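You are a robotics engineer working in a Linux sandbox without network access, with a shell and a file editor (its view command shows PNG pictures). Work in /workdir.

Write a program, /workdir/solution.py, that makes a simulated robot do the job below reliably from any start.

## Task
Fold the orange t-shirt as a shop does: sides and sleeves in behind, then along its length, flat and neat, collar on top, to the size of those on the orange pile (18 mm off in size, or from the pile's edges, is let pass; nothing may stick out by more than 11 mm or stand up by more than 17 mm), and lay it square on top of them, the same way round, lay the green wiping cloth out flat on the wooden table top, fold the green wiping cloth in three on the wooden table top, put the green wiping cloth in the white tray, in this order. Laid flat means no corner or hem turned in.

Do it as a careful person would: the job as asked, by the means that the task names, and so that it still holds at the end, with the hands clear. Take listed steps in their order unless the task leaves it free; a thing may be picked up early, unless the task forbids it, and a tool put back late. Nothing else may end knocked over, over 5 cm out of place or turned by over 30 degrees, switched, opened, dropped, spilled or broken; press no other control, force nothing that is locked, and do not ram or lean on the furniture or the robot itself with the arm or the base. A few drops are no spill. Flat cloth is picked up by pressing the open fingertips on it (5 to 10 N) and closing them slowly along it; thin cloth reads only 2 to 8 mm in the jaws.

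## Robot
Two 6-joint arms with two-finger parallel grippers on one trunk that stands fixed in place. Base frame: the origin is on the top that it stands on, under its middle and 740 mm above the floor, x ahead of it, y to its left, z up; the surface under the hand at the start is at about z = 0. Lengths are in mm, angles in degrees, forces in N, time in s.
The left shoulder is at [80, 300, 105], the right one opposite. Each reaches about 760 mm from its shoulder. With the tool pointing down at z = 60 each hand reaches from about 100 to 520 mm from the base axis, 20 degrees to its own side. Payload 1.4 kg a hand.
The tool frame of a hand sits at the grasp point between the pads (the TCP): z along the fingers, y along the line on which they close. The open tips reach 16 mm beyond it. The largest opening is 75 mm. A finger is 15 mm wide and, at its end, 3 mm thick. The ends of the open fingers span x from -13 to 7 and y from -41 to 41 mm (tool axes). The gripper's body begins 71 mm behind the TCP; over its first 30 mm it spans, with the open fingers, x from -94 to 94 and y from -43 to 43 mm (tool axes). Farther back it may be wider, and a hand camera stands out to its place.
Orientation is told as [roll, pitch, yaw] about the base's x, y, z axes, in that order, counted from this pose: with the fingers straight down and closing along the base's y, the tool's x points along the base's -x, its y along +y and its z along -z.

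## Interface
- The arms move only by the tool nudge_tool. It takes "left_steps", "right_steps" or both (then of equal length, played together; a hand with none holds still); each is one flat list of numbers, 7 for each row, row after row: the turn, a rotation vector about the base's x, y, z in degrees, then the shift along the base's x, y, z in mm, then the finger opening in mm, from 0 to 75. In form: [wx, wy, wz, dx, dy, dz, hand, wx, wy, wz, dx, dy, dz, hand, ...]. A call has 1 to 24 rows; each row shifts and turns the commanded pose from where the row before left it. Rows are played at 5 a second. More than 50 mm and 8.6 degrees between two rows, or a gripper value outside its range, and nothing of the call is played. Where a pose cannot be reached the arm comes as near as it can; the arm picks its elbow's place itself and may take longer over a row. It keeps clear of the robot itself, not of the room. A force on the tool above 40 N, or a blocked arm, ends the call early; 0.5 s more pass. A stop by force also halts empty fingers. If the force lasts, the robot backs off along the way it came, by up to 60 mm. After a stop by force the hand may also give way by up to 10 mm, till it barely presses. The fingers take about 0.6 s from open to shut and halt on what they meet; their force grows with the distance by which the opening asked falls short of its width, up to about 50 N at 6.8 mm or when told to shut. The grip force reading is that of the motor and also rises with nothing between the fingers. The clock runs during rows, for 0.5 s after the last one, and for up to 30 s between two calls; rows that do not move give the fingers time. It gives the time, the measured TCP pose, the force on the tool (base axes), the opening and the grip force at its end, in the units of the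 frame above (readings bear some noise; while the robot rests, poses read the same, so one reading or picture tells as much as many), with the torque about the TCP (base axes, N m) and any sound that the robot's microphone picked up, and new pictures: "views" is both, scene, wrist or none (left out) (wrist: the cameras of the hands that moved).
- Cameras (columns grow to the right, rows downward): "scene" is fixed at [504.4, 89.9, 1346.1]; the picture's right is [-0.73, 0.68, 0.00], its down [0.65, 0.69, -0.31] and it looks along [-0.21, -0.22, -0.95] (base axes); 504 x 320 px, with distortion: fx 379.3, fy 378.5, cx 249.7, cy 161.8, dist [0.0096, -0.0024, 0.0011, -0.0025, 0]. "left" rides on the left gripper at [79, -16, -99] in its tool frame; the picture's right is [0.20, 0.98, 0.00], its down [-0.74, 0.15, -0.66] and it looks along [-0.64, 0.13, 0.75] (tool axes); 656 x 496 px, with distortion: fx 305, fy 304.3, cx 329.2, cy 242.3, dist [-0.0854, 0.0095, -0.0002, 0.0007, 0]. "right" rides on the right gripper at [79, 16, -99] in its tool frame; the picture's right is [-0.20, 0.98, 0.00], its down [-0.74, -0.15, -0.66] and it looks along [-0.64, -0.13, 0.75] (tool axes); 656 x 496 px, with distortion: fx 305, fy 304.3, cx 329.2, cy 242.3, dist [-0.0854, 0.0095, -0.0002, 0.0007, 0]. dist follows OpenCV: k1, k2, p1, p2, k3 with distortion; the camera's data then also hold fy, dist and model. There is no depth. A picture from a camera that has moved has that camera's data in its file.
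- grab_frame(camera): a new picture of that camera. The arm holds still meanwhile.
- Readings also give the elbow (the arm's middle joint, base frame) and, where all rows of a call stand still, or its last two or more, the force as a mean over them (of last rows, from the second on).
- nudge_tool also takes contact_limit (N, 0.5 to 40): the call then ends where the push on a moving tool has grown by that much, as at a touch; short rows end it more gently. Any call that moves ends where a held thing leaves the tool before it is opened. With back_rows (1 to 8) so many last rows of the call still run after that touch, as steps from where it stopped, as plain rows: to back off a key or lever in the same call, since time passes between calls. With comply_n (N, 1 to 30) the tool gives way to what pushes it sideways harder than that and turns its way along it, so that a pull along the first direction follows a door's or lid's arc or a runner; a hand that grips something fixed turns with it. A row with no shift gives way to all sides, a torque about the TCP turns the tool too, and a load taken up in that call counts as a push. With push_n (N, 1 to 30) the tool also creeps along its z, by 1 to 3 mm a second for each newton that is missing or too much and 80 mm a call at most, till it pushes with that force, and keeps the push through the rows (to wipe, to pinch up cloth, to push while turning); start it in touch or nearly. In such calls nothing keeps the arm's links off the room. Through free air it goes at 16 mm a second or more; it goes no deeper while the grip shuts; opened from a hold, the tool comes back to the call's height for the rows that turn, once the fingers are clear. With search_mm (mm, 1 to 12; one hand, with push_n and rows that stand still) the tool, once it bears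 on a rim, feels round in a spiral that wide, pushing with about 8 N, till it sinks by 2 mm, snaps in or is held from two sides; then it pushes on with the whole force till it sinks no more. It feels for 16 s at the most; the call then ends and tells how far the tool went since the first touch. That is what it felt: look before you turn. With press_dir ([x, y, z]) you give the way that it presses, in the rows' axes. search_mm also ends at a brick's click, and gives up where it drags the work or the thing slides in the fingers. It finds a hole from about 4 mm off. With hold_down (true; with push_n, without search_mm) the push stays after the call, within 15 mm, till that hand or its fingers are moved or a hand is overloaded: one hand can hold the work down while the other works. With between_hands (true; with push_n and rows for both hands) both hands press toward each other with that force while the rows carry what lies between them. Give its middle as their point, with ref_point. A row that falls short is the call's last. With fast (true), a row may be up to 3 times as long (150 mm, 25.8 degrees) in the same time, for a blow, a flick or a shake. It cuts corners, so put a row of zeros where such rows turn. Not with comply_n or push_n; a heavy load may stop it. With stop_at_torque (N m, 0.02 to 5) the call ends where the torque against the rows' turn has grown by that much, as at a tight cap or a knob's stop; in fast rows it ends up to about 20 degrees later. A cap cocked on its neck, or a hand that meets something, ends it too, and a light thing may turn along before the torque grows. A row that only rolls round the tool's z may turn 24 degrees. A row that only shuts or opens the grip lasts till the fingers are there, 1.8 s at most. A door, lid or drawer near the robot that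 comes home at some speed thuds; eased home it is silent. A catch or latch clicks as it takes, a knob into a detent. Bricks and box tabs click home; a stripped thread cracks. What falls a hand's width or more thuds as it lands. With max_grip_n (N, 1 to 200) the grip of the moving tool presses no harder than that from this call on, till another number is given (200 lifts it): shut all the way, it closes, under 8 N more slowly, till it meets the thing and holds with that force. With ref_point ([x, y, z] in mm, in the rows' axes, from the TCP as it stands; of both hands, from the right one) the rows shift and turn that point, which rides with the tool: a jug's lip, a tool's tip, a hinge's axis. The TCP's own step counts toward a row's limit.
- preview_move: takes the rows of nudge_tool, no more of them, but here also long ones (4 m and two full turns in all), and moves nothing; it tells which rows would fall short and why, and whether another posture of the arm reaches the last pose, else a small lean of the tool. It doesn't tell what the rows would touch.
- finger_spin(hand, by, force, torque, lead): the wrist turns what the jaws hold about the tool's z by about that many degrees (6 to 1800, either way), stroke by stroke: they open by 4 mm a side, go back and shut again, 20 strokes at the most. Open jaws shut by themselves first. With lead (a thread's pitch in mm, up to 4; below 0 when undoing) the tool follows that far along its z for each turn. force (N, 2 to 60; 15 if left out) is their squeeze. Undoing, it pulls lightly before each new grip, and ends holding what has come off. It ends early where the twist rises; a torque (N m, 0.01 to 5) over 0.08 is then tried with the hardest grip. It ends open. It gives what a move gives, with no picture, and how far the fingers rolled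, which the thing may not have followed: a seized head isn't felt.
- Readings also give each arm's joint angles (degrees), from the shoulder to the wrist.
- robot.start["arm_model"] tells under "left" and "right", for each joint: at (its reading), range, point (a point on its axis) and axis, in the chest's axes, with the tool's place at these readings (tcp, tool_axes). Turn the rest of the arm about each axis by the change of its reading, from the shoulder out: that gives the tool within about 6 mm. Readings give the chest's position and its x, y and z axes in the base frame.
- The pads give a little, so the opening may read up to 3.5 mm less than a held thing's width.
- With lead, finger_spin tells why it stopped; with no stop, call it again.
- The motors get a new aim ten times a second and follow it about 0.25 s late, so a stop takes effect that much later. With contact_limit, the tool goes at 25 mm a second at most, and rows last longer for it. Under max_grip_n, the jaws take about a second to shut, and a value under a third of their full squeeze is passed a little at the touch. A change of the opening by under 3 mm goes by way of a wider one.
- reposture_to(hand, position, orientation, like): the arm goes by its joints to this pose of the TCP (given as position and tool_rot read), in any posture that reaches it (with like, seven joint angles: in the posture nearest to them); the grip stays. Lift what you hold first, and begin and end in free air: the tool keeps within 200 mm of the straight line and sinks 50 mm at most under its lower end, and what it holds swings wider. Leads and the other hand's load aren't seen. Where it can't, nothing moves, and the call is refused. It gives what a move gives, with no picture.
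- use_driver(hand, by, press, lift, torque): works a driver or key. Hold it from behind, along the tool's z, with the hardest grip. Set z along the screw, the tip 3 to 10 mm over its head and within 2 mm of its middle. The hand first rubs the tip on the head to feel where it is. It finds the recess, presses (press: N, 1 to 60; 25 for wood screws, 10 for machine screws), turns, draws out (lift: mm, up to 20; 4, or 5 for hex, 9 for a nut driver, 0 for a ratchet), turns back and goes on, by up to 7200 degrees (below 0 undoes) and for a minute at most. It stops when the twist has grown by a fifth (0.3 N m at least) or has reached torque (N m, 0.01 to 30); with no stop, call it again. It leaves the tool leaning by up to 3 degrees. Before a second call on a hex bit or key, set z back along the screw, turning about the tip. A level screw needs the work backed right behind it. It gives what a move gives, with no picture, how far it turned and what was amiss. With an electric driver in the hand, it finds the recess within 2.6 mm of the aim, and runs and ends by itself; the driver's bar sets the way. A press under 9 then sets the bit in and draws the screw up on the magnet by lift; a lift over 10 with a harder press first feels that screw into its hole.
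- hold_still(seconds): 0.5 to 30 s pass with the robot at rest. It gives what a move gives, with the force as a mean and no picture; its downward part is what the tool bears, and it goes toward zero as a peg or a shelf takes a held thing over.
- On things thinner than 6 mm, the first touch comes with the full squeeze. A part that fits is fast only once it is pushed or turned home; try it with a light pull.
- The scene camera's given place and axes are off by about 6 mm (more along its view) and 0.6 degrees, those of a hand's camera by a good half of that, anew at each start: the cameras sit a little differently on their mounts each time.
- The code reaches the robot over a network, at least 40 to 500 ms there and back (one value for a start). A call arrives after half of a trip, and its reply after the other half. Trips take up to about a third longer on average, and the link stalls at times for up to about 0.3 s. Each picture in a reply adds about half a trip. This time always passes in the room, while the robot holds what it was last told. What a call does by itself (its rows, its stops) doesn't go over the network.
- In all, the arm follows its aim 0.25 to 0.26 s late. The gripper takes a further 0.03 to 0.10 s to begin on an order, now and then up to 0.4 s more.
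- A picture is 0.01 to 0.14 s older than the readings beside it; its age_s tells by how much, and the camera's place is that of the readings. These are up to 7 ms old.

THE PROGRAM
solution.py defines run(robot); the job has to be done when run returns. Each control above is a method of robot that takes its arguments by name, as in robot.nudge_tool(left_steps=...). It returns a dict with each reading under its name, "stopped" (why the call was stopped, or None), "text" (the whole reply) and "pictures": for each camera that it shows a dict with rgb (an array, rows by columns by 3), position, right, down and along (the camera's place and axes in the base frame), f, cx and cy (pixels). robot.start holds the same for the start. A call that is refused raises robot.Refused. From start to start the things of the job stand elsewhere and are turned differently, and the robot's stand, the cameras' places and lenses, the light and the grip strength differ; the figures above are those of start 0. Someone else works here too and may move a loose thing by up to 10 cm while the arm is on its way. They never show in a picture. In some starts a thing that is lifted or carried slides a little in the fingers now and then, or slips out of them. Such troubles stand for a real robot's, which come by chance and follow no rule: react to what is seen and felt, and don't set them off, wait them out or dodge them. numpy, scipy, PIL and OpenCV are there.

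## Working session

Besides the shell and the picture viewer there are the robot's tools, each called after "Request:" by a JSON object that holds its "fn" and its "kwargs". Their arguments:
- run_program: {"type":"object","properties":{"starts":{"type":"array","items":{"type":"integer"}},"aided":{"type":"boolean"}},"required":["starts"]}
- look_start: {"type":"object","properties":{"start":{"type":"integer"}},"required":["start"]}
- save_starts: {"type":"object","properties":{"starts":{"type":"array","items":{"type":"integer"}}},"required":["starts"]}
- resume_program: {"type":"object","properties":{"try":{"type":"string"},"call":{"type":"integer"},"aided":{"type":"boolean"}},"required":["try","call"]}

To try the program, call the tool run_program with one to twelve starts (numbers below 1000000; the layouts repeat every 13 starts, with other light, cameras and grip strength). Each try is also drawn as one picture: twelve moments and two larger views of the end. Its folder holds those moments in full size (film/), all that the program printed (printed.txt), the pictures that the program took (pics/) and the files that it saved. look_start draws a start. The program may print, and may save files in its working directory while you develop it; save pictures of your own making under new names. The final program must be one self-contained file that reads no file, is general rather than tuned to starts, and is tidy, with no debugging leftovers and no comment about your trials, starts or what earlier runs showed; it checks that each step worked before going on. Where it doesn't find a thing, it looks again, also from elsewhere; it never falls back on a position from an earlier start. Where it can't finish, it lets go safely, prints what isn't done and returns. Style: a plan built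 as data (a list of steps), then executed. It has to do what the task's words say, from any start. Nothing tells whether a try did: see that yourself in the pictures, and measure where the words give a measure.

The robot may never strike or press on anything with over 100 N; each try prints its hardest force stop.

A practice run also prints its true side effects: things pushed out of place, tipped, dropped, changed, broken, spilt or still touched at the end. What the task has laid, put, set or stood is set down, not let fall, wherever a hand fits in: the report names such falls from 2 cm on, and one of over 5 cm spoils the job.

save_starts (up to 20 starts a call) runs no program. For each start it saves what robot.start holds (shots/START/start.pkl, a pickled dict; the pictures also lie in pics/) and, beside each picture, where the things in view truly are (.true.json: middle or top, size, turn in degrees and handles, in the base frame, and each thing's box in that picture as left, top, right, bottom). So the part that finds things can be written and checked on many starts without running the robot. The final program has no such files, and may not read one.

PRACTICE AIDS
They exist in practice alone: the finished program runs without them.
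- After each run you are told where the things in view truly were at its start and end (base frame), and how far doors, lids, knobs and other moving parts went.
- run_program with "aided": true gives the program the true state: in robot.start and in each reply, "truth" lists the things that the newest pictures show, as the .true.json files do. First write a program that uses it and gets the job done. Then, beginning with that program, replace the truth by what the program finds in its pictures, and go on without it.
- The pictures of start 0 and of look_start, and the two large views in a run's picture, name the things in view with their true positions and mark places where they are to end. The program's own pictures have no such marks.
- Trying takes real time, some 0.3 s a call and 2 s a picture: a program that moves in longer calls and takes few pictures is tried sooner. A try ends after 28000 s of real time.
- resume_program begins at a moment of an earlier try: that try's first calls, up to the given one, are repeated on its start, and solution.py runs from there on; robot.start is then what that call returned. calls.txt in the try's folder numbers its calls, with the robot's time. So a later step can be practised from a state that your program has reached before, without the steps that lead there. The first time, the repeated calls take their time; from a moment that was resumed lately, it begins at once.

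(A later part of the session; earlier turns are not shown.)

```bash
cd /workdir; cp -r src old/src_035; cat /tmp/ed.py; sed -n 40,200p src/a_kin.py; cat src/b_cam.py
```

```text
def sub(path, old, new, count=1):
    s=open(path).read(); assert old in s, (path, old[:60]); open(path,'w').write(s.replace(old,new,count))
def cut(path, a, b, new):
    s=open(path).read(); i=s.index(a); j=s.index(b,i) if b else len(s); open(path,'w').write(s[:i]+new+s[j:])
c,e,f,g,h,d=('/workdir/src/'+n+'.py' for n in 'c_rig e_hand f_shirt g_green h_plan dev'.split()); m='/workdir/tools/mock.py'


def turn_between(a, b):
    """Rotation vector in degrees that takes the axes a to the axes b."""
    return Rotation.from_matrix(b @ a.T).as_rotvec(degrees=True)


FINGERS_DOWN = np.diag([-1.0, 1.0, -1.0])


def tool_axes(heading, lean=0.0, roll=0.0):
    """Fingers down, closing across `heading`; the tips lean toward it, and roll toward its left."""
    return turn(UP, heading) @ turn([1, 0, 0], roll) @ turn([0, 1, 0], -lean) @ FINGERS_DOWN


# -------------------------------------------------------------- kinematics

TIP = np.array([-3.0, 0.0, 16.0])


class Arm:
    """Closed-form model of one arm. Poses are those of the point between the fingertips."""

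    JOINTS = (0, 1, 3, 4, 5, 6)
    STIFFNESS = np.array([80.0, 80.0, 80.0, 10.0, 10.0, 10.0])

    def __init__(self, side, start):
        model = start["arm_model"][side]
        points = np.array(model["point"]) + np.array(start["chest position"])
        axes = np.array(model["tool_axes"]).T
        self.mirror = np.diag([1.0, -1.0 if side == "left" else 1.0, 1.0])
        self.base = np.array([points[0][0], points[0][1], points[1][2]])
        self.offset = np.linalg.norm(points[1][:2] - points[0][:2])
        self.upper = np.linalg.norm(points[3] - points[1])
        self.fore = np.linalg.norm(points[4] - points[3])
        fore = points[4] - points[3]
        self.crook = model["at"][1] + model["at"][3] - math.degrees(math.atan2(np.hypot(*fore[:2]), fore[2]))
        wrist = points[6] + axes[:, 2] * ((points[5] - points[6]) @ axes[:, 2])
        self.link = np.linalg.norm(wrist - points[4])
        tcp = np.array(model["tcp"]) + np.array(start["chest position"])
        self.hand = axes.T @ (tcp - wrist) * [1, 0, 1] + TIP
        self.limits = np.array([model["range"][j] for j in self.JOINTS], float)

    def frames(self, q):
        """Points on the six joint axes, the axes, the tip and the tool's axes."""
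        a1, a2, a3, a4, a5, a6 = np.radians(q)
        out = np.array([math.cos(a1), math.sin(a1), 0.0])
        across = np.array([-math.sin(a1), math.cos(a1), 0.0])
        ray = lambda angle: math.sin(angle) * out + math.cos(angle) * UP
        shoulder = self.offset * out
        elbow = shoulder + self.upper * ray(a2)
        knuckle = elbow + self.fore * ray(a2 + a3 - math.radians(self.crook))
        wrist = knuckle + self.link * ray(a2 + a3 + a4)
        z = math.sin(a5) * ray(a2 + a3 + a4) + math.cos(a5) * across
        hinge = ray(a2 + a3 + a4 + math.pi / 2)
        x = math.cos(a6) * hinge + math.sin(a6) * np.cross(z, hinge)
        m = self.mirror
        tool = np.column_stack([m @ x, np.cross(m @ z, m @ x), m @ z])
        points = np.array([0 * UP, shoulder, elbow, knuckle, wrist, wrist]) @ m + self.base
        axes = np.array([UP, across, across, across, hinge, z]) @ m * m[1, 1]
        return points, axes, points[4] + tool @ self.hand, tool

    def solve(self, tip, tool):
        """Joint angles for a pose, and the margin (degrees, or mm of stretch) that the first five joints have left."""
        m = self.mirror
        wrist = m @ (tip - tool @ self.hand - self.base)
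        x, z = m @ tool[:, 0], m @ tool[:, 2]
        a1 = math.atan2(wrist[1], wrist[0])
        out = np.array([math.cos(a1), math.sin(a1), 0.0])
        across = np.array([-math.sin(a1), math.cos(a1), 0.0])
        pitch = math.atan2(z @ out, z[2]) % (2 * math.pi)
        a5 = math.acos(np.clip(z @ across, -1, 1))
        hinge = math.cos(pitch) * out - math.sin(pitch) * UP
        a6 = math.atan2(x @ np.cross(z, hinge), x @ hinge)
        r = wrist @ out - self.link * math.sin(pitch) - self.offset
        h = wrist[2] - self.link * math.cos(pitch)
        span = math.hypot(r, h)
        bend = math.acos(np.clip((span ** 2 - self.upper ** 2 - self.fore ** 2) / (2 * self.upper * self.fore), -1, 1))
        a2 = math.atan2(r, h) - math.atan2(self.fore * math.sin(bend), self.upper + self.fore * math.cos(bend))
        a3 = bend + math.radians(self.crook)
        q = np.degrees([a1, a2, a3, pitch - a2 - a3, a5, a6])
        room = np.minimum(q - self.limits[:, 0], self.limits[:, 1] - q)
        return q, min(room[:5].min(), self.upper + self.fore - span)

    def jacobian(self, q):
        points, axes, tip, _ = self.frames(q)
        return np.vstack([np.cross(axes, tip - points).T / 1000, axes.T])

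    def pushing(self, tip, tool, force):
        """The pose to command so that the soft joints, held at the given pose, push with `force`."""
        q, _ = self.solve(tip, tool)
        torque = self.jacobian(q)[:3].T @ force
        return self.frames(q + np.degrees(torque / self.STIFFNESS))[2:]

    def easy_lean(self, tip, heading, roll=0.0, least=0.0, most=90.0, margin=8.0):
        """The smallest lean from `least` on at which the pose is reached with a margin, else the best one."""
        leans = np.arange(least, most + 0.1, 2.0)
        margins = np.array([self.solve(tip, tool_axes(heading, lean, roll))[1] for lean in leans])
        return leans[np.argmax(np.minimum(margins, margin))]

    def eased(self, tip, tool, margin=6.0):
        """The tool's axes, tilted away from the shoulder no more than the arm needs to get there."""
        hand, ray, best, most = unit(tool @ self.hand), unit(tip - self.base), tool, -math.inf
        for tilt in np.arange(0, math.degrees(math.acos(min(hand @ ray, 1))) + 1, 1.5):
            tilted = turn(np.cross(hand, ray), tilt) @ tool
            if tilt and (tip - tilted @ self.hand - self.base)[:2] @ unit(ray[:2]) < 60:
                break
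            room = self.solve(tip, tilted)[1]
            if room >= margin:
                return tilted
            if room > most:
                best, most = tilted, room
        return best

    def nearest(self, tip, tool, margin=2.5):
        """The pose itself if it is within reach, else one close to it that is."""
        tool = self.eased(tip, tool, margin)
        q, room = self.solve(tip, tool)
        low, high = self.limits[:, 0] + margin, self.limits[:, 1] - margin
        if room >= margin and low[5] <= q[5] <= high[5]:
            return tip, tool
        low[2] = self.crook + 11
        return self.frames(np.clip(q, low, high))[2:]

    def outward(self, point):
        return heading_of(np.asarray(point)[:2] - self.base[:2])


# ----------------------------------------------------------------- cameras

class Camera:
    """One picture with the place and lens of the camera that took it."""

    def __init__(self, picture):
        self.rgb = np.ascontiguousarray(np.asarray(picture["rgb"], np.uint8))
        self.position = np.array(picture["position"], float)
        axes = np.column_stack([picture["right"], picture["down"], picture["along"]])
        self.axes = Rotation.from_matrix(axes).as_matrix()
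        self.focal = np.array([picture["f"], picture.get("fy", picture["f"])], float)
        self.centre = np.array([picture["cx"], picture["cy"]], float)
        self.dist = np.array(picture.get("dist", np.zeros(5)), float)

    def project(self, points):
        """Pixels of base-frame points; far outside the picture for points out of view."""
        local = (np.asarray(points, float) - self.position) @ self.axes
        depth = local[..., 2]
        x, y = (local[..., k] / np.maximum(depth, 1.0) for k in (0, 1))
        r2 = x * x + y * y
        k1, k2, p1, p2, k3 = self.dist
        gain = 1 + r2 * (k1 + r2 * (k2 + r2 * k3))
        bent = np.stack([x * gain + 2 * p1 * x * y + p2 * (r2 + 2 * x * x),
                         y * gain + p1 * (r2 + 2 * y * y) + 2 * p2 * x * y], -1)
        return np.where(((depth > 1) & (r2 < 4))[..., None], bent * self.focal + self.centre, -1e4)

    def rays(self, pixels):
        lens = np.array([[self.focal[0], 0, self.centre[0]], [0, self.focal[1], self.centre[1]], [0, 0, 1]])
        flat = cv2.undistortPoints(np.asarray(pixels, float).reshape(-1, 1, 2), lens, self.dist).reshape(-1, 2)
        return np.column_stack([flat, np.ones(len(flat))]) @ self.axes.T

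    def on_level(self, pixels, z=0.0):
        rays = self.rays(pixels)
        return (self.position + rays * ((z - self.position[2]) / rays[:, 2:]))[:, :2]


class Grid:
    """A map of a level: the picture's top is far from the robot, its left is the robot's left."""

    def __init__(self, x_range, y_range, cell):
        self.top, self.left, self.cell = x_range[1], y_range[1], cell
        self.shape = (int((x_range[1] - x_range[0]) / cell), int((y_range[1] - y_range[0]) / cell))

    def to_base(self, cols_rows):
        cols_rows = np.asarray(cols_rows, float)
        return np.stack([self.top - cols_rows[..., 1] * self.cell, self.left - cols_rows[..., 0] * self.cell], -1)

    def to_cells(self, xy):
        xy = np.asarray(xy, float)
        return np.stack([self.left - xy[..., 1], self.top - xy[..., 0]], -1) / self.cell

    def points(self):
        return self.to_base(np.stack(np.meshgrid(np.arange(self.shape[1]), np.arange(self.shape[0])), -1))

    def draw(self, camera, image, z=0.0, interpolation=cv2.INTER_LINEAR):
        """What `image` (aligned with the camera's picture) shows on the level z."""
        xy = self.points()
        pixels = camera.project(np.dstack([xy, np.full(self.shape, float(z))])).astype(np.float32)
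        return cv2.remap(image, pixels[..., 0], pixels[..., 1], interpolation)
```

```bash
cd /workdir; cat src/d_see.py; head -20 runs/031_start21/calls.txt; ls runs/031_start21/pics | head -5; cat tools/mock.py
```

```text
# ------------------------------------------------------------------ seeing

TABLE = Grid((-80, 820), (-820, 480), 2.0)
CLOTH_Z = 3.0
FINGER = [(x, y, z) for z, xs, ys in ((16, (4, -10), (0, 3)), (-55, (16, -42), (0, 26)), (-72, (16, -42), (0, 26)))
          for x in xs for y in ys]
GRIPPER_BODY = [(x, y, z) for x in (-40, 15) for y in (-52, 52) for z in (-72, -100)]


class Picture(Camera):
    """A camera's picture with its colours sorted: a score above zero means cloth of that colour."""

    def __init__(self, picture):
        super().__init__(picture)
        smooth = cv2.GaussianBlur(self.rgb.astype(np.float32), (0, 0), 0.6)
        logs = np.log(smooth + 6)
        self.bright = smooth.max(axis=2)
        self.red, self.yellow = logs[..., 0] - logs[..., 1], logs[..., 1] - logs[..., 2]
        warm = self.red[(self.bright > 70) & (self.yellow > 0.2) & (self.red > 0.05)]
        split = 0.38
        for _ in range(4):
            low, high = warm[warm < split], warm[warm >= split]
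            if min(len(low), len(high)) > 500:
                split = float(np.clip((np.median(low) + np.median(high)) / 2, 0.32, 0.44))
        lit = np.percentile(self.bright[self.yellow > 0.2], 70) if len(warm) else 150
        split = split + 0.28 * np.maximum(1 - self.bright / lit, 0)
        self.wood = (self.red > -0.2) & (self.red < split) & (self.yellow > 0.1) & (self.bright > 35)
        tone = np.median((self.red + self.yellow)[self.wood & (self.yellow > 0.22)]) if self.wood.any() else 0.5
        grey = np.minimum(0.62 * tone - self.red - self.yellow, self.red + 0.2)
        white = np.minimum(grey, self.bright / 80 - 1)
        orange = np.minimum(self.red - split, self.yellow - 0.25)
        enclosed = cv2.morphologyEx(cv2.morphologyEx((orange > 0).astype(np.uint8), cv2.MORPH_OPEN, disc(1)), cv2.MORPH_CLOSE, disc(12))
        printed = ndimage.binary_fill_holes(enclosed) & (cv2.dilate((white > -0.2 * tone).astype(np.uint8), disc(3)) > 0)
        self.score = {"orange": np.where(printed, np.maximum(orange, 0.1), orange), "green": -0.2 - self.red,
                      "white": np.minimum(grey, self.bright / 35 - 1)}
        self.hidden = np.zeros(self.wood.shape, np.uint8)

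    def hide_gripper(self, pose):
        """Marks what the fingers and the gripper's body cover in a hand camera's picture."""
        parts = [[(x, sign * (pose.opening / 2 + y), z) for x, y, z in FINGER] for sign in (1, -1)] + [GRIPPER_BODY]
        for part in parts:
            pixels = self.project(pose.tcp + np.array(part) @ pose.tool.T)
            cv2.fillConvexPoly(self.hidden, cv2.convexHull(pixels[pixels[:, 0] > -5000].astype(np.int32)), 1)
        self.hidden = cv2.dilate(self.hidden, disc(9))

    def mount_error(self, hand):
        """How far a hand camera sits from its given place, in the tool's axes, going by the fingertips; None if they are unclear."""
        normals, ends = [], []
        for sign in (1, -1):
            end, inside = (hand.tcp + hand.tool @ [x, sign * (hand.opening / 2 + y), z] for x, y, z in ((5, 1.5, 16), (-6, 5, -8)))
            expected, seed = self.project([end, inside])
            col, row = seed.astype(int)
            dark = self.bright < 0.6 * self.bright[row, col] + 0.4 * np.percentile(self.bright[row - 45:row + 45, col - 45:col + 45], 75)
            labels = ndimage.label(cv2.morphologyEx(dark.astype(np.uint8), cv2.MORPH_OPEN, disc(2)))[0]
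            finger = np.argwhere((labels == labels[row, col]) & dark)[:, ::-1]
            near = finger[np.linalg.norm(finger - expected, axis=1) < 32]
            if len(near) < 100:
                return None
            reach = near @ unit(expected - seed)
            tip = near[reach > reach.max() - 2].mean(axis=0)
            if np.mean(np.linalg.norm(finger - tip, axis=1) < 10) * len(finger) > 125:
                return None
            ray = unit(self.rays(tip)[0])
            normals.append(np.eye(3) - np.outer(ray, ray))
            ends.append(end)
        eye = np.linalg.solve(sum(normals), sum(normal @ end for normal, end in zip(normals, ends)))
        sound = np.linalg.norm(normals[0] @ (eye - ends[0])) < 0.5 and np.linalg.norm(eye - self.position) < 16
        return (eye - self.position) @ hand.tool if sound else None

    def hide_arm(self, skeleton):
        radii = 55 * self.focal[0] / np.linalg.norm(skeleton - self.position, axis=1)
        for pixel, radius in zip(self.project(skeleton), radii):
            cv2.circle(self.hidden, (int(pixel[0]), int(pixel[1])), int(radius), 1, -1)

    def mapped(self, mask, level):
        """A mask of the picture on the table map, without what the robot hides."""
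        return TABLE.draw(self, (mask & (self.hidden == 0)).astype(np.uint8), level, cv2.INTER_NEAREST) > 0

    def patches(self, colour, level, least_area, within=True):
        """The areas of that colour on the table map, largest first."""
        mask = ((TABLE.draw(self, self.score[colour], level) > 0) & within).astype(np.uint8)
        labels, _ = ndimage.label(cv2.morphologyEx(mask, cv2.MORPH_OPEN, disc(1)))
        areas = np.bincount(labels.ravel())[1:] * TABLE.cell ** 2
        return [Patch(labels == k + 1, colour, level) for k in np.argsort(-areas) if areas[k] >= least_area]

    def edge_pixels(self, colour):
        """Pixels where a thing of that colour borders on bare wood, and for each a point just inside it."""
        cloth = cv2.morphologyEx(ndimage.binary_fill_holes(self.score[colour] > 0).astype(np.uint8), cv2.MORPH_OPEN, disc(2))
        wood = self.wood | ((colour == "green") & (self.red > 0.2) & (self.yellow > 0.1))
        wood = cv2.morphologyEx((wood & (cloth == 0)).astype(np.uint8), cv2.MORPH_OPEN, disc(2))
        dark = cv2.dilate(((self.bright < 40) & (self.red < 0.45) & (cloth == 0)).astype(np.uint8), disc(5)) * (colour != "green")
        rim = (cloth > cv2.erode(cloth, disc(1))) & (cv2.dilate(wood, disc(3)) > 0) & (dark == 0) & (self.hidden == 0)
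        rows, cols = np.nonzero(rim)
        pixels, slopes = np.column_stack([cols, rows]).astype(float), np.gradient(cv2.GaussianBlur(cloth.astype(np.float32), (0, 0), 3))
        return pixels, pixels + 20 * np.column_stack([slope[rows, cols] for slope in slopes[::-1]])


def disc(radius):
    return cv2.getStructuringElement(cv2.MORPH_ELLIPSE, (2 * radius + 1, 2 * radius + 1))


class Patch:
    """A connected area on the table map."""

    pose = doubt = np.zeros(0)

    def __init__(self, mask, colour, level, grid=TABLE):
        self.mask, self.colour, self.level, self.grid = ndimage.binary_fill_holes(mask), colour, level, grid
        rows, cols = np.nonzero(self.mask)
        self.points = grid.to_base(np.column_stack([cols, rows]))
        self.area = len(rows) * grid.cell ** 2
        self.centre = self.points.mean(axis=0)
        inside = self.mask.astype(np.uint8)
        contour = max(cv2.findContours(inside, cv2.RETR_EXTERNAL, cv2.CHAIN_APPROX_NONE)[0], key=len)
        self.outline = grid.to_base(contour[:, 0])
        inner, outer = (cv2.distanceTransform(m, cv2.DIST_L2, cv2.DIST_MASK_PRECISE) for m in (inside, 1 - inside))
        self.field = cv2.GaussianBlur(np.where(self.mask, 0.5 - inner, outer - 0.5).astype(float), (0, 0), 1.0) * grid.cell

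    def hull(self):
        """The patch with its notches filled."""
        cells = cv2.convexHull(np.round(self.grid.to_cells(self.outline)).astype(np.int32))
        return Patch(cv2.fillConvexPoly(np.zeros(self.mask.shape, np.uint8), cells, 1) > 0, self.colour, self.level, self.grid)

    def bays(self):
        """The hollows of the outline: for each its depth, its innermost point and the two points between which it lies."""
        ends, count = np.sort(spatial.ConvexHull(self.outline).vertices), len(self.outline)
        for first, last in zip(ends, np.roll(ends, -1)):
            shore = self.outline[(first + np.arange((last - first) % count + 1)) % count]
            depths = np.abs(Frame(shore[0], heading_of(shore[-1] - shore[0])).local(shore)[:, 1])
            yield depths.max(), shore[np.argmax(depths)], shore[[0, -1]]

    def outermost(self, heading):
        reach = self.outline @ along(heading)
        return self.outline[reach > reach.max() - 2].mean(axis=0)

    def distance(self, xy, eye=None, pose=None):
        """How far points lie outside the patch; below zero inside."""
        cells = self.grid.to_cells(np.reshape(xy, (-1, 2)))
        return ndimage.map_coordinates(self.field, [cells[:, 1], cells[:, 0]], order=1, mode="nearest")


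class Frame:
    """A place and a heading on the table: u runs along the heading, v to its left."""

    def __init__(self, origin, heading):
        self.origin, self.heading = np.array(origin, float), wrap(heading)
        self.axes = np.array([along(heading), along(heading + 90)])

    def local(self, xy):
        return (np.asarray(xy) - self.origin) @ self.axes.T

    def place(self, u, v):
        return self.origin + np.array([u, v]) @ self.axes


def fit_line(points):
    """Offset and slope of v over u through the points, heeding outliers little."""
    u, v = np.asarray(points, float).T
    weights = np.ones(len(u))
    for _ in range(6):
        slope, offset = np.polyfit(u, v, 1, w=weights)
        weights = 1 / np.sqrt(1 + ((v - offset - slope * u) / 3) ** 2)
    return offset, slope


def box_frame(patch, heading):
    """The middle and axis of a roughly oblong patch, within 45 degrees of `heading`, its length and its width."""
    centre, _, angle = cv2.minAreaRect(patch.outline.astype(np.float32))
    frame = Frame(centre, heading + wrap(angle - heading, 90))
    for _ in range(2):
        local = frame.local(patch.outline)
        low, high = local[:, 0].min(), local[:, 0].max()
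        inset = min(35, (high - low) / 4)
        sides = local[(local[:, 0] > low + inset) & (local[:, 0] < high - inset)]
        middle = (sides[:, 1].min() + sides[:, 1].max()) / 2
        left, right = fit_line(sides[sides[:, 1] > middle]), fit_line(sides[sides[:, 1] < middle])
        frame = Frame(frame.place((low + high) / 2, (left[0] + right[0]) / 2),
                      frame.heading + math.degrees((left[1] + right[1]) / 2))
    return frame, np.ptp(frame.local(patch.outline)[:, 0]), left[0] - right[0]


class Block:
    """An upright prism on the table whose outline is known and whose pose (x, y, heading) is sought."""

    doubt = np.array([25.0, 25.0, 8.0])

    def __init__(self, colour, half_outline, foot, level):
        half = np.array(half_outline, float)
        self.colour, self.foot, self.level = colour, foot, level
        self.shape, self.pose = np.vstack([half, half[::-1] * [1, -1]]), None
        self.length, self.width = np.ptp(self.shape, axis=0)

    @property
    def frame(self):
        return Frame(self.pose[:2], self.pose[2])

    def distance(self, xy, eye, pose):
        """How far points on the top's level lie outside the prism as it looks from the eye."""
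        frame = Frame(pose[:2], pose[2])
        eye_xy = frame.local(eye[:2])
        foot = eye_xy + (self.shape - eye_xy) * (eye[2] - self.level) / (eye[2] - self.foot)
        sides = spatial.ConvexHull(np.vstack([self.shape, foot])).equations
        return (frame.local(xy) @ sides[:, :2].T + sides[:, 2]).max(axis=1)

    def search(self, inside, outside, headings):
        """Takes the pose that best agrees with two masks of the table map; gives the share of it that was seen."""
        evidence = (inside.astype(np.float32) - outside)[::2, ::2]
        reach = int(np.linalg.norm(self.shape, axis=1).max() / (2 * TABLE.cell)) + 10
        best = -math.inf
        for heading in headings:
            cells = reach - (self.shape @ Frame((0, 0), heading).axes)[:, ::-1] / (2 * TABLE.cell)
            body = cv2.fillPoly(np.zeros((2 * reach + 1,) * 2, np.uint8), [np.round(cells).astype(np.int32)], 1)
            ring = cv2.dilate(body, disc(4)) - body
            votes = cv2.filter2D(evidence, -1, body - 0.5 * ring.astype(np.float32), borderType=cv2.BORDER_CONSTANT)
            row, col = np.unravel_index(np.argmax(votes), votes.shape)
            if votes[row, col] / body.sum() > best:
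                best, self.pose = votes[row, col] / body.sum(), np.array([*TABLE.to_base([2 * col, 2 * row]), heading])
        return best


class Sighting:
    """The edges of one colour in a picture, as rays from a camera whose pose is only roughly known.

    A hand camera's error is a shift, which takes the hand's readings to the map, and a turn in the tool's axes about its tip.
    """

    def __init__(self, picture, colour, hand=None, shift=(0, 0), spread=0.0, sag=0.0, skew=(0, 0, 0)):
        self.rays, self.inner_rays = (picture.rays(pixels) if len(pixels) else np.zeros((0, 3)) for pixels in picture.edge_pixels(colour))
        self.picture, self.position, self.spread, self.fit = picture, picture.position, spread, 0.0
        self.pivot, self.axes = (picture.position, np.eye(3)) if hand is None else (hand.tip, hand.tool)
        self.error = np.array([*shift, -sag, *skew], float)
        self.doubt = np.full(6, 1e-3) if hand is None else np.array([spread, spread, 3.0, 1.7, 1.7, 3.0])

    @property
    def shift(self):
        return self.error[:2]

    def corrected(self, error):
        """The camera's place with that error, and by how much it is turned."""
        spin = Rotation.from_rotvec(self.axes @ error[3:], degrees=True).as_matrix()
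        return self.pivot + error[:3] + spin @ (self.position - self.pivot), spin

    def cast(self, level, error=None, chosen=slice(None), inner=False):
        """Where the rays meet a level, and the eye that they come from."""
        eye, spin = self.corrected(self.error if error is None else error)
        rays = (self.inner_rays if inner else self.rays)[chosen] @ spin.T
        return (eye + rays * ((level - eye[2]) / np.minimum(rays[:, 2:], -0.05)))[:, :2], eye

    def close_up(self, patch, xy):
        """A patch as this sighting shows it round a point; what is out of its view stays as it was."""
        grid, camera = Grid(xy[0] + np.array([-100, 100]), xy[1] + np.array([-100, 100]), 1.5), copy.copy(self.picture)
        camera.position, spin = self.corrected(self.error)
        camera.axes = spin @ camera.axes
        seen = grid.draw(camera, 1 - camera.hidden, patch.level, cv2.INTER_NEAREST) > 0
        mask = np.where(seen, grid.draw(camera, camera.score[patch.colour], patch.level) > 0,
                        patch.distance(grid.points()).reshape(grid.shape) < 0)
        return Patch(mask, patch.colour, patch.level, grid) if mask.sum() > 100 else None


def align(thing, sightings, within=260.0, doubt=None):
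    """Fits sightings to a patch or a block, as far as they lie `within` reach of their hands. Sets each one's share that fits.

    A block's pose is fitted with them, as far as the doubt about it goes.
    """
    parts = []
    for sighting in sightings:
        points = sighting.cast(thing.level)[0]
        if len(points) >= 30:
            by_hand = sighting.spread > 0
            far = np.linalg.norm(points - sighting.pivot[:2], axis=1) * by_hand
            gate = 25 + 1.5 * sighting.spread + 0.1 * far
            outside, inside = (thing.distance(*sighting.cast(thing.level, inner=inner), thing.pose) for inner in (False, True))
            chosen = np.nonzero((far < within) & (np.abs(outside) < gate) & (inside < outside))[0]
            if len(chosen) >= 30:
                chosen = chosen[::max(1, len(chosen) // 300)]
                parts.append((sighting, chosen, 1.5 + far[chosen] / 100 + 1.5 * (not by_hand)))
    if not parts:
        return

    def gaps(values, k):
        sighting, chosen, noise = parts[k]
        return thing.distance(*sighting.cast(thing.level, values[6 * k:6 * k + 6], chosen), values[6 * len(parts):]) / noise

    def misfit(values, reach):
        every = [gaps(values, k) for k in range(len(parts))]
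        softened = [math.sqrt(40 / len(e)) * np.sign(e) * reach * np.sqrt(np.log1p((e / reach) ** 2)) for e in every]
        return np.concatenate(softened + [(values - prior) / doubt])

    values = prior = np.concatenate([part[0].error for part in parts] + [thing.pose])
    doubt = np.concatenate([part[0].doubt for part in parts] + [thing.doubt if doubt is None else doubt])
    for reach in (8.0, 3.0, 1.5):
        values = optimize.least_squares(misfit, values, x_scale=doubt, max_nfev=20, args=(reach,)).x
    for k, (sighting, _, _) in enumerate(parts):
        sighting.error, sighting.fit = values[6 * k:6 * k + 6], float(np.mean(np.abs(gaps(values, k)) < 2))
    thing.pose = values[6 * len(parts):]


def shirt_frame(patch):
    """The mirror axis of a spread shirt, from the top of its shoulders toward its hem, and its misfit."""
    outline = patch.outline[::3]

    def misfit(v):
        frame = Frame(patch.centre + v[1] * along(v[0] + 90), v[0])
        return patch.distance(frame.origin + (frame.local(outline) * [1, -1]) @ frame.axes)

    start = min(np.arange(0, 180, 3.0), key=lambda heading: np.abs(misfit([heading, 0])).mean())
    fit = optimize.least_squares(misfit, [start, 0.0], loss="soft_l1", f_scale=3).x
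    frame = Frame(patch.centre + fit[1] * along(fit[0] + 90), fit[0])
    local = frame.local(patch.outline)
    if local[np.argmax(np.abs(local[:, 1])), 0] > 0:
        frame = Frame(frame.origin, frame.heading + 180)
    top = frame.local(patch.outline)[:, 0].min()
    return Frame(frame.place(top, 0), frame.heading), float(np.abs(misfit(fit)).mean())


def cuff_of(patch, frame, sign):
    """The outer tip and the lower corner of the sleeve on the side `sign` of the frame; None if it is not spread out."""
    local = frame.local(patch.outline) * [1, sign]
    body = np.median([side_of(patch, frame, u, sign) for u in np.linspace(0.6, 0.9, 7) * local[:, 0].max()])
    if local[:, 1].max() < max(body + 55, 225):
        return None
    sleeve = local[local[:, 1] > body + 20]
    tip, corner = sleeve[np.argmax(sleeve[:, 1])], sleeve[np.argmax(sleeve @ [1, 0.4])]
    return frame.place(*(tip * [1, sign])), frame.place(*(corner * [1, sign]))


def side_of(patch, frame, u, sign):
    """How far the patch reaches from the frame's axis at u, on the side `sign`."""
    local = frame.local(patch.outline)
    return (local[np.abs(local[:, 0] - u) < 8, 1] * sign).max(initial=-100)
1 2.1 s nudge_tool
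2 2.4 s grab_frame
3 6.5 s nudge_tool
4 7.0 s grab_frame
5 8.4 s nudge_tool
6 10.0 s nudge_tool
7 12.4 s nudge_tool
8 13.4 s nudge_tool
9 17.4 s nudge_tool
10 17.7 s grab_frame
11 19.1 s nudge_tool
12 19.4 s grab_frame
13 20.8 s nudge_tool
14 21.9 s nudge_tool
15 24.3 s nudge_tool
16 27.1 s nudge_tool
17 27.3 s grab_frame
18 31.5 s nudge_tool
19 31.8 s grab_frame
20 33.3 s nudge_tool
000_left.json
000_left.png
000_right.json
000_right.png
000_scene.json
"""kinematic mock: python3 tools/mock.py START ; cloth states are scripted by step name"""
import sys,os,pickle,json,numpy as np,cv2,time
os.makedirs('/tmp/mock',exist_ok=True); os.chdir('/tmp/mock'); os.system('rm -f /tmp/mock/*')
S={}; exec(open('/workdir/solution.py').read(),S); globals().update({k:v for k,v in S.items() if not k.startswith('__')})
n=int(sys.argv[1]); start=pickle.load(open(f'/workdir/shots/{n}/start.pkl','rb')); TT=json.load(open(f'/workdir/shots/{n}/pics/000_scene.true.json'))['things']
T={t['name']:t for t in sorted(TT,key=lambda t:t.get('centre',[0,0,0])[2])}
HALF=np.array([(3,0),(0,30),(-11,60),(1,82),(11,113),(37,170),(88,257),(106,278),(203,222),(197,184),(484,182)],float)
mir=lambda h:np.vstack([h,h[::-1]*[1,-1]]); put=lambda F,p:F.origin+np.array(p,float)@F.axes
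neck=np.array(T['orange t-shirt']['neck'][:2]); F0=Frame(neck,0)
STRIP=np.array([(3,0),(-11,60),(8,100),(484,102)],float); box=lambda a,b:[(-a/2,-b/2),(-a/2,b/2),(a/2,b/2),(a/2,-b/2)]
P=T['folded orange t-shirt']; PF=Frame(P['centre'][:2],P['yaw']-90); W=T['white tray']; WF=Frame(W['centre'][:2],W['yaw'])
gc=np.array(T['green wiping cloth']['centre'][:2])
class World:
    shirt=put(F0,mir(HALF)); green=gc+np.array([(-125,10),(-40,70),(50,60),(85,-35),(20,-105),(-35,-65)]); F=F0; gz=3; sz=3; k=0
w=World()
def render(cam):
    c=Camera(cam); im=np.zeros(c.rgb.shape,np.uint8); im[:]=(170,140,100)
    def poly(p,z,col,z0=None):
        p=np.vstack([np.linspace(a,b,12) for a,b in zip(p,np.roll(p,-1,0))])
        q=c.project(np.column_stack([p,np.full(len(p),z)]))
        if z0 is not None: q=np.vstack([q,c.project(np.column_stack([p,np.full(len(p),z0)]))])
        q=q[q[:,0]>-5000]
        if len(q)>2:
            q=(q*16).astype(np.int32); cv2.fillPoly(im,[cv2.convexHull(q) if z0 is not None else q],col,shift=4)
    poly(put(WF,box(310,180)),25,(190,188,182),0); poly(put(PF,mir(np.array(PILE_OUTLINE,float))),33,(180,90,35),6)
    if w.shirt is not None: poly(w.shirt,w.sz,(200,112,58))
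    poly(w.green,w.gz,(50,110,75)); return dict(cam,rgb=cv2.GaussianBlur(im,(0,0),.7))
class Robot:
    class Refused(Exception): pass
    def __init__(s):
        s.start=start; s.r={k:v for k,v in start.items() if k!='pictures'}; s.r['stopped']=None; s.r['text']=''
        s.arm={d:Arm(d,start) for d in SIDES}; s.tcp={d:np.array(start[d+'_position']) for d in SIDES}; s.w={d:75 for d in SIDES}
        s.R={d:Rotation.from_euler('xyz',start[d+'_tool_rot'],degrees=True).as_matrix()@FINGERS_DOWN for d in SIDES}; s.worst={}
    def slack(s):
        v=s.tcp['left']+s.R['left']@TIP-s.tcp['right']-s.R['right']@TIP; L=where('lay_by_two'); lim=190 if not L else 390 if not L['across'] else 330 if L['pair'].width>290 else 190
        return unit(v)*max(np.linalg.norm(v)-lim,0) if where('lay_by_two') and max(s.w.values())<1 and s.tcp['right'][2]>150 else 0
    def out(s):
        for d in SIDES:
            tcp=s.tcp[d].copy(); tcp[2]+=max(0,2-(tcp+s.R[d]@TIP)[2])
            s.r[d+'_position']=tcp+(s.slack() if d=='right' else 0); s.r[d+'_tool_rot']=Rotation.from_matrix(s.R[d]@FINGERS_DOWN).as_euler('xyz',degrees=True); s.r[d+'_grip_width']=max(s.w[d],5.2)
        return dict(s.r)
    def nudge_tool(s,left_steps=None,right_steps=None,fast=False,**kw):
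        st={d:np.reshape(v,(-1,7)) for d,v in (('left',left_steps),('right',right_steps)) if v}; N=len(next(iter(st.values()))); assert N<=24; msg={}
        was=getattr(s,'pin',False)
        for k in range(N):
            for d,t in st.items():
                r=t[k]; f=3 if fast else 1; assert np.linalg.norm(r[:3])<=8.6*f and np.linalg.norm(r[3:6])<=50*f,(d,k,r)
                s.tcp[d]=s.tcp[d]+r[3:6]; s.R[d]=Rotation.from_rotvec(r[:3],degrees=True).as_matrix()@s.R[d]; s.w[d]=r[6]
                p=Pose(s.tcp[d]+s.R[d]@TIP,s.R[d]); q,m=s.arm[d].solve(p.tip,p.tool)
                if m<.5 or abs(q[5])>118: msg['limit'+d]=(q.round(),round(m))
                if clearance(p)<12: msg['low'+d]=round(clearance(p))
                pts=p.tcp+HULL@p.tool.T; ins=(np.abs(PF.local(pts[:,:2]))<[125,110]).all(1)
                if p.tip[2]<120 and where('follow') and d=='left' and k==N-1 and p.tip[2]>34: msg['raised']=p.tip.round().tolist()
                if ins.any() and pts[ins,2].min()<(72 if w.shirt is None else 45): msg['pile'+d]=(round(pts[ins,2].min()),p.tip.round().tolist(),PF.local(pts[ins,:2])[np.argmin(pts[ins,2])].round().tolist())
            if pts[:,1].max()>440: msg['wall']=round(pts[:,1].max())
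            class G: arms=s.arm
            g=spatial.distance.cdist(*[Rig.skeleton(G,d,Pose(s.tcp[d]+s.R[d]@TIP,s.R[d])) for d in SIDES]).min()
            if g<118 and g<msg.get('gap',999): msg['gap']=round(g); msg['at']=[(s.tcp[d]+s.R[d]@TIP).round().tolist() for d in SIDES]+[s.R['left'][:,2].round(2).tolist()]
        if msg: S['log']('   !!',msg)
        s.r['clock']+=N*.2+.7
        script(s)
        return s.out()
    def reposture_to(s,**kw): return s.out()
    def grab_frame(s,camera):
        cam=dict(start['pictures'][camera]); r=s.out()
        if camera in SIDES:
            g=1 if camera=='right' else -1; R=s.R[camera]
            cam['position']=r[camera+'_position']+R@[79,16*g,-99]; cam['right']=R@[-0.2028*g,0.9792,0]; cam['down']=R@[-0.7390,-0.1531*g,-0.6561]; cam['along']=R@[-0.6425,-0.1331*g,0.7547]
        r['pictures']={camera:render(cam)}; return r
def where(name):
    f=sys._getframe()
    while f:
        if f.f_code.co_name==name: return f.f_locals
        f=f.f_back
def script(r):
    MAT=where('execute')['job'].mat if where('execute') else None
    L=where('fold_side')
    if L and where('carry'): w.shirt=put(F0,np.vstack([STRIP,(HALF if L['sign']>0 else STRIP)[::-1]*[1,-1]]))
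    L=where('swing_strip')
    if L: G=L['goal']; w.F=Frame(G.place(11,0),G.heading); w.shirt=put(w.F,mir(STRIP)); w.sz=9
    if where('fold_length') and where('let_go'): w.shirt=put(Frame(w.F.place(365,0),w.F.heading),box(244,212)); w.sz=13
    if where('turn_round') and where('slide'): w.shirt=put(Frame((452,min(-180,P['centre'][1]-315)),11),box(244,212))
    if where('stack') and where('let_go'): w.shirt=put(PF,box(244,212)); w.sz=54
    if where('dump'): w.shirt=None
    if where('trail') and where('carry') and r.tcp['right'][2]<50:
        w.green=np.array([(275,-595),(230,-380),(310,-250 if w.k==0 else -175),(350,-370)]); w.k+=1
    L=where('lay_by_two')
    if L and r.tcp['right'][2]<60 and where('follow') and 'heights' in L:
        w.green=put(MAT,np.array([(-136,30),(70,165),(80,-60),(70,-285),(-136,-150),(-95,-60)])@Frame((0,0),13).axes+[76,0]) if not L['across'] else put(Frame(MAT.place(42,-45),MAT.heading+13),box(240,378)) if L['width']>280 else put(Frame(MAT.place(40,0),MAT.heading),box(340,245)) if L['way']>0 else put(Frame(MAT.place(-8,10),MAT.heading),box(376,246))
        if L['way']>0 and not where('open_up'):
            w.b=getattr(w,'b',0)+1
            if w.b==1: w.green=put(Frame(MAT.place(40,0),MAT.heading),[(-170,-60),(-170,122),(185,122),(185,-122),(-100,-122)])
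    L=where('fold_over')
    if L and where('let_go'): w.gl=L['length']*(1-L['share']); w.green=put(Frame(L['frame'].place(L['way']*L['length']*L['share']/2,0),MAT.heading),box(w.gl,245))
    L=where('draw_near')
    if L: w.green=put(Frame(L['frame'].origin+L['way']*.95,MAT.heading-2),box(w.gl,245))
    if where('into_tray') and where('let_go'): w.green=put(WF,box(245,128))
r=Robot(); t=time.process_time(); S['run'](r); print('clock',r.r['clock'],'cpu',time.process_time()-t)
```

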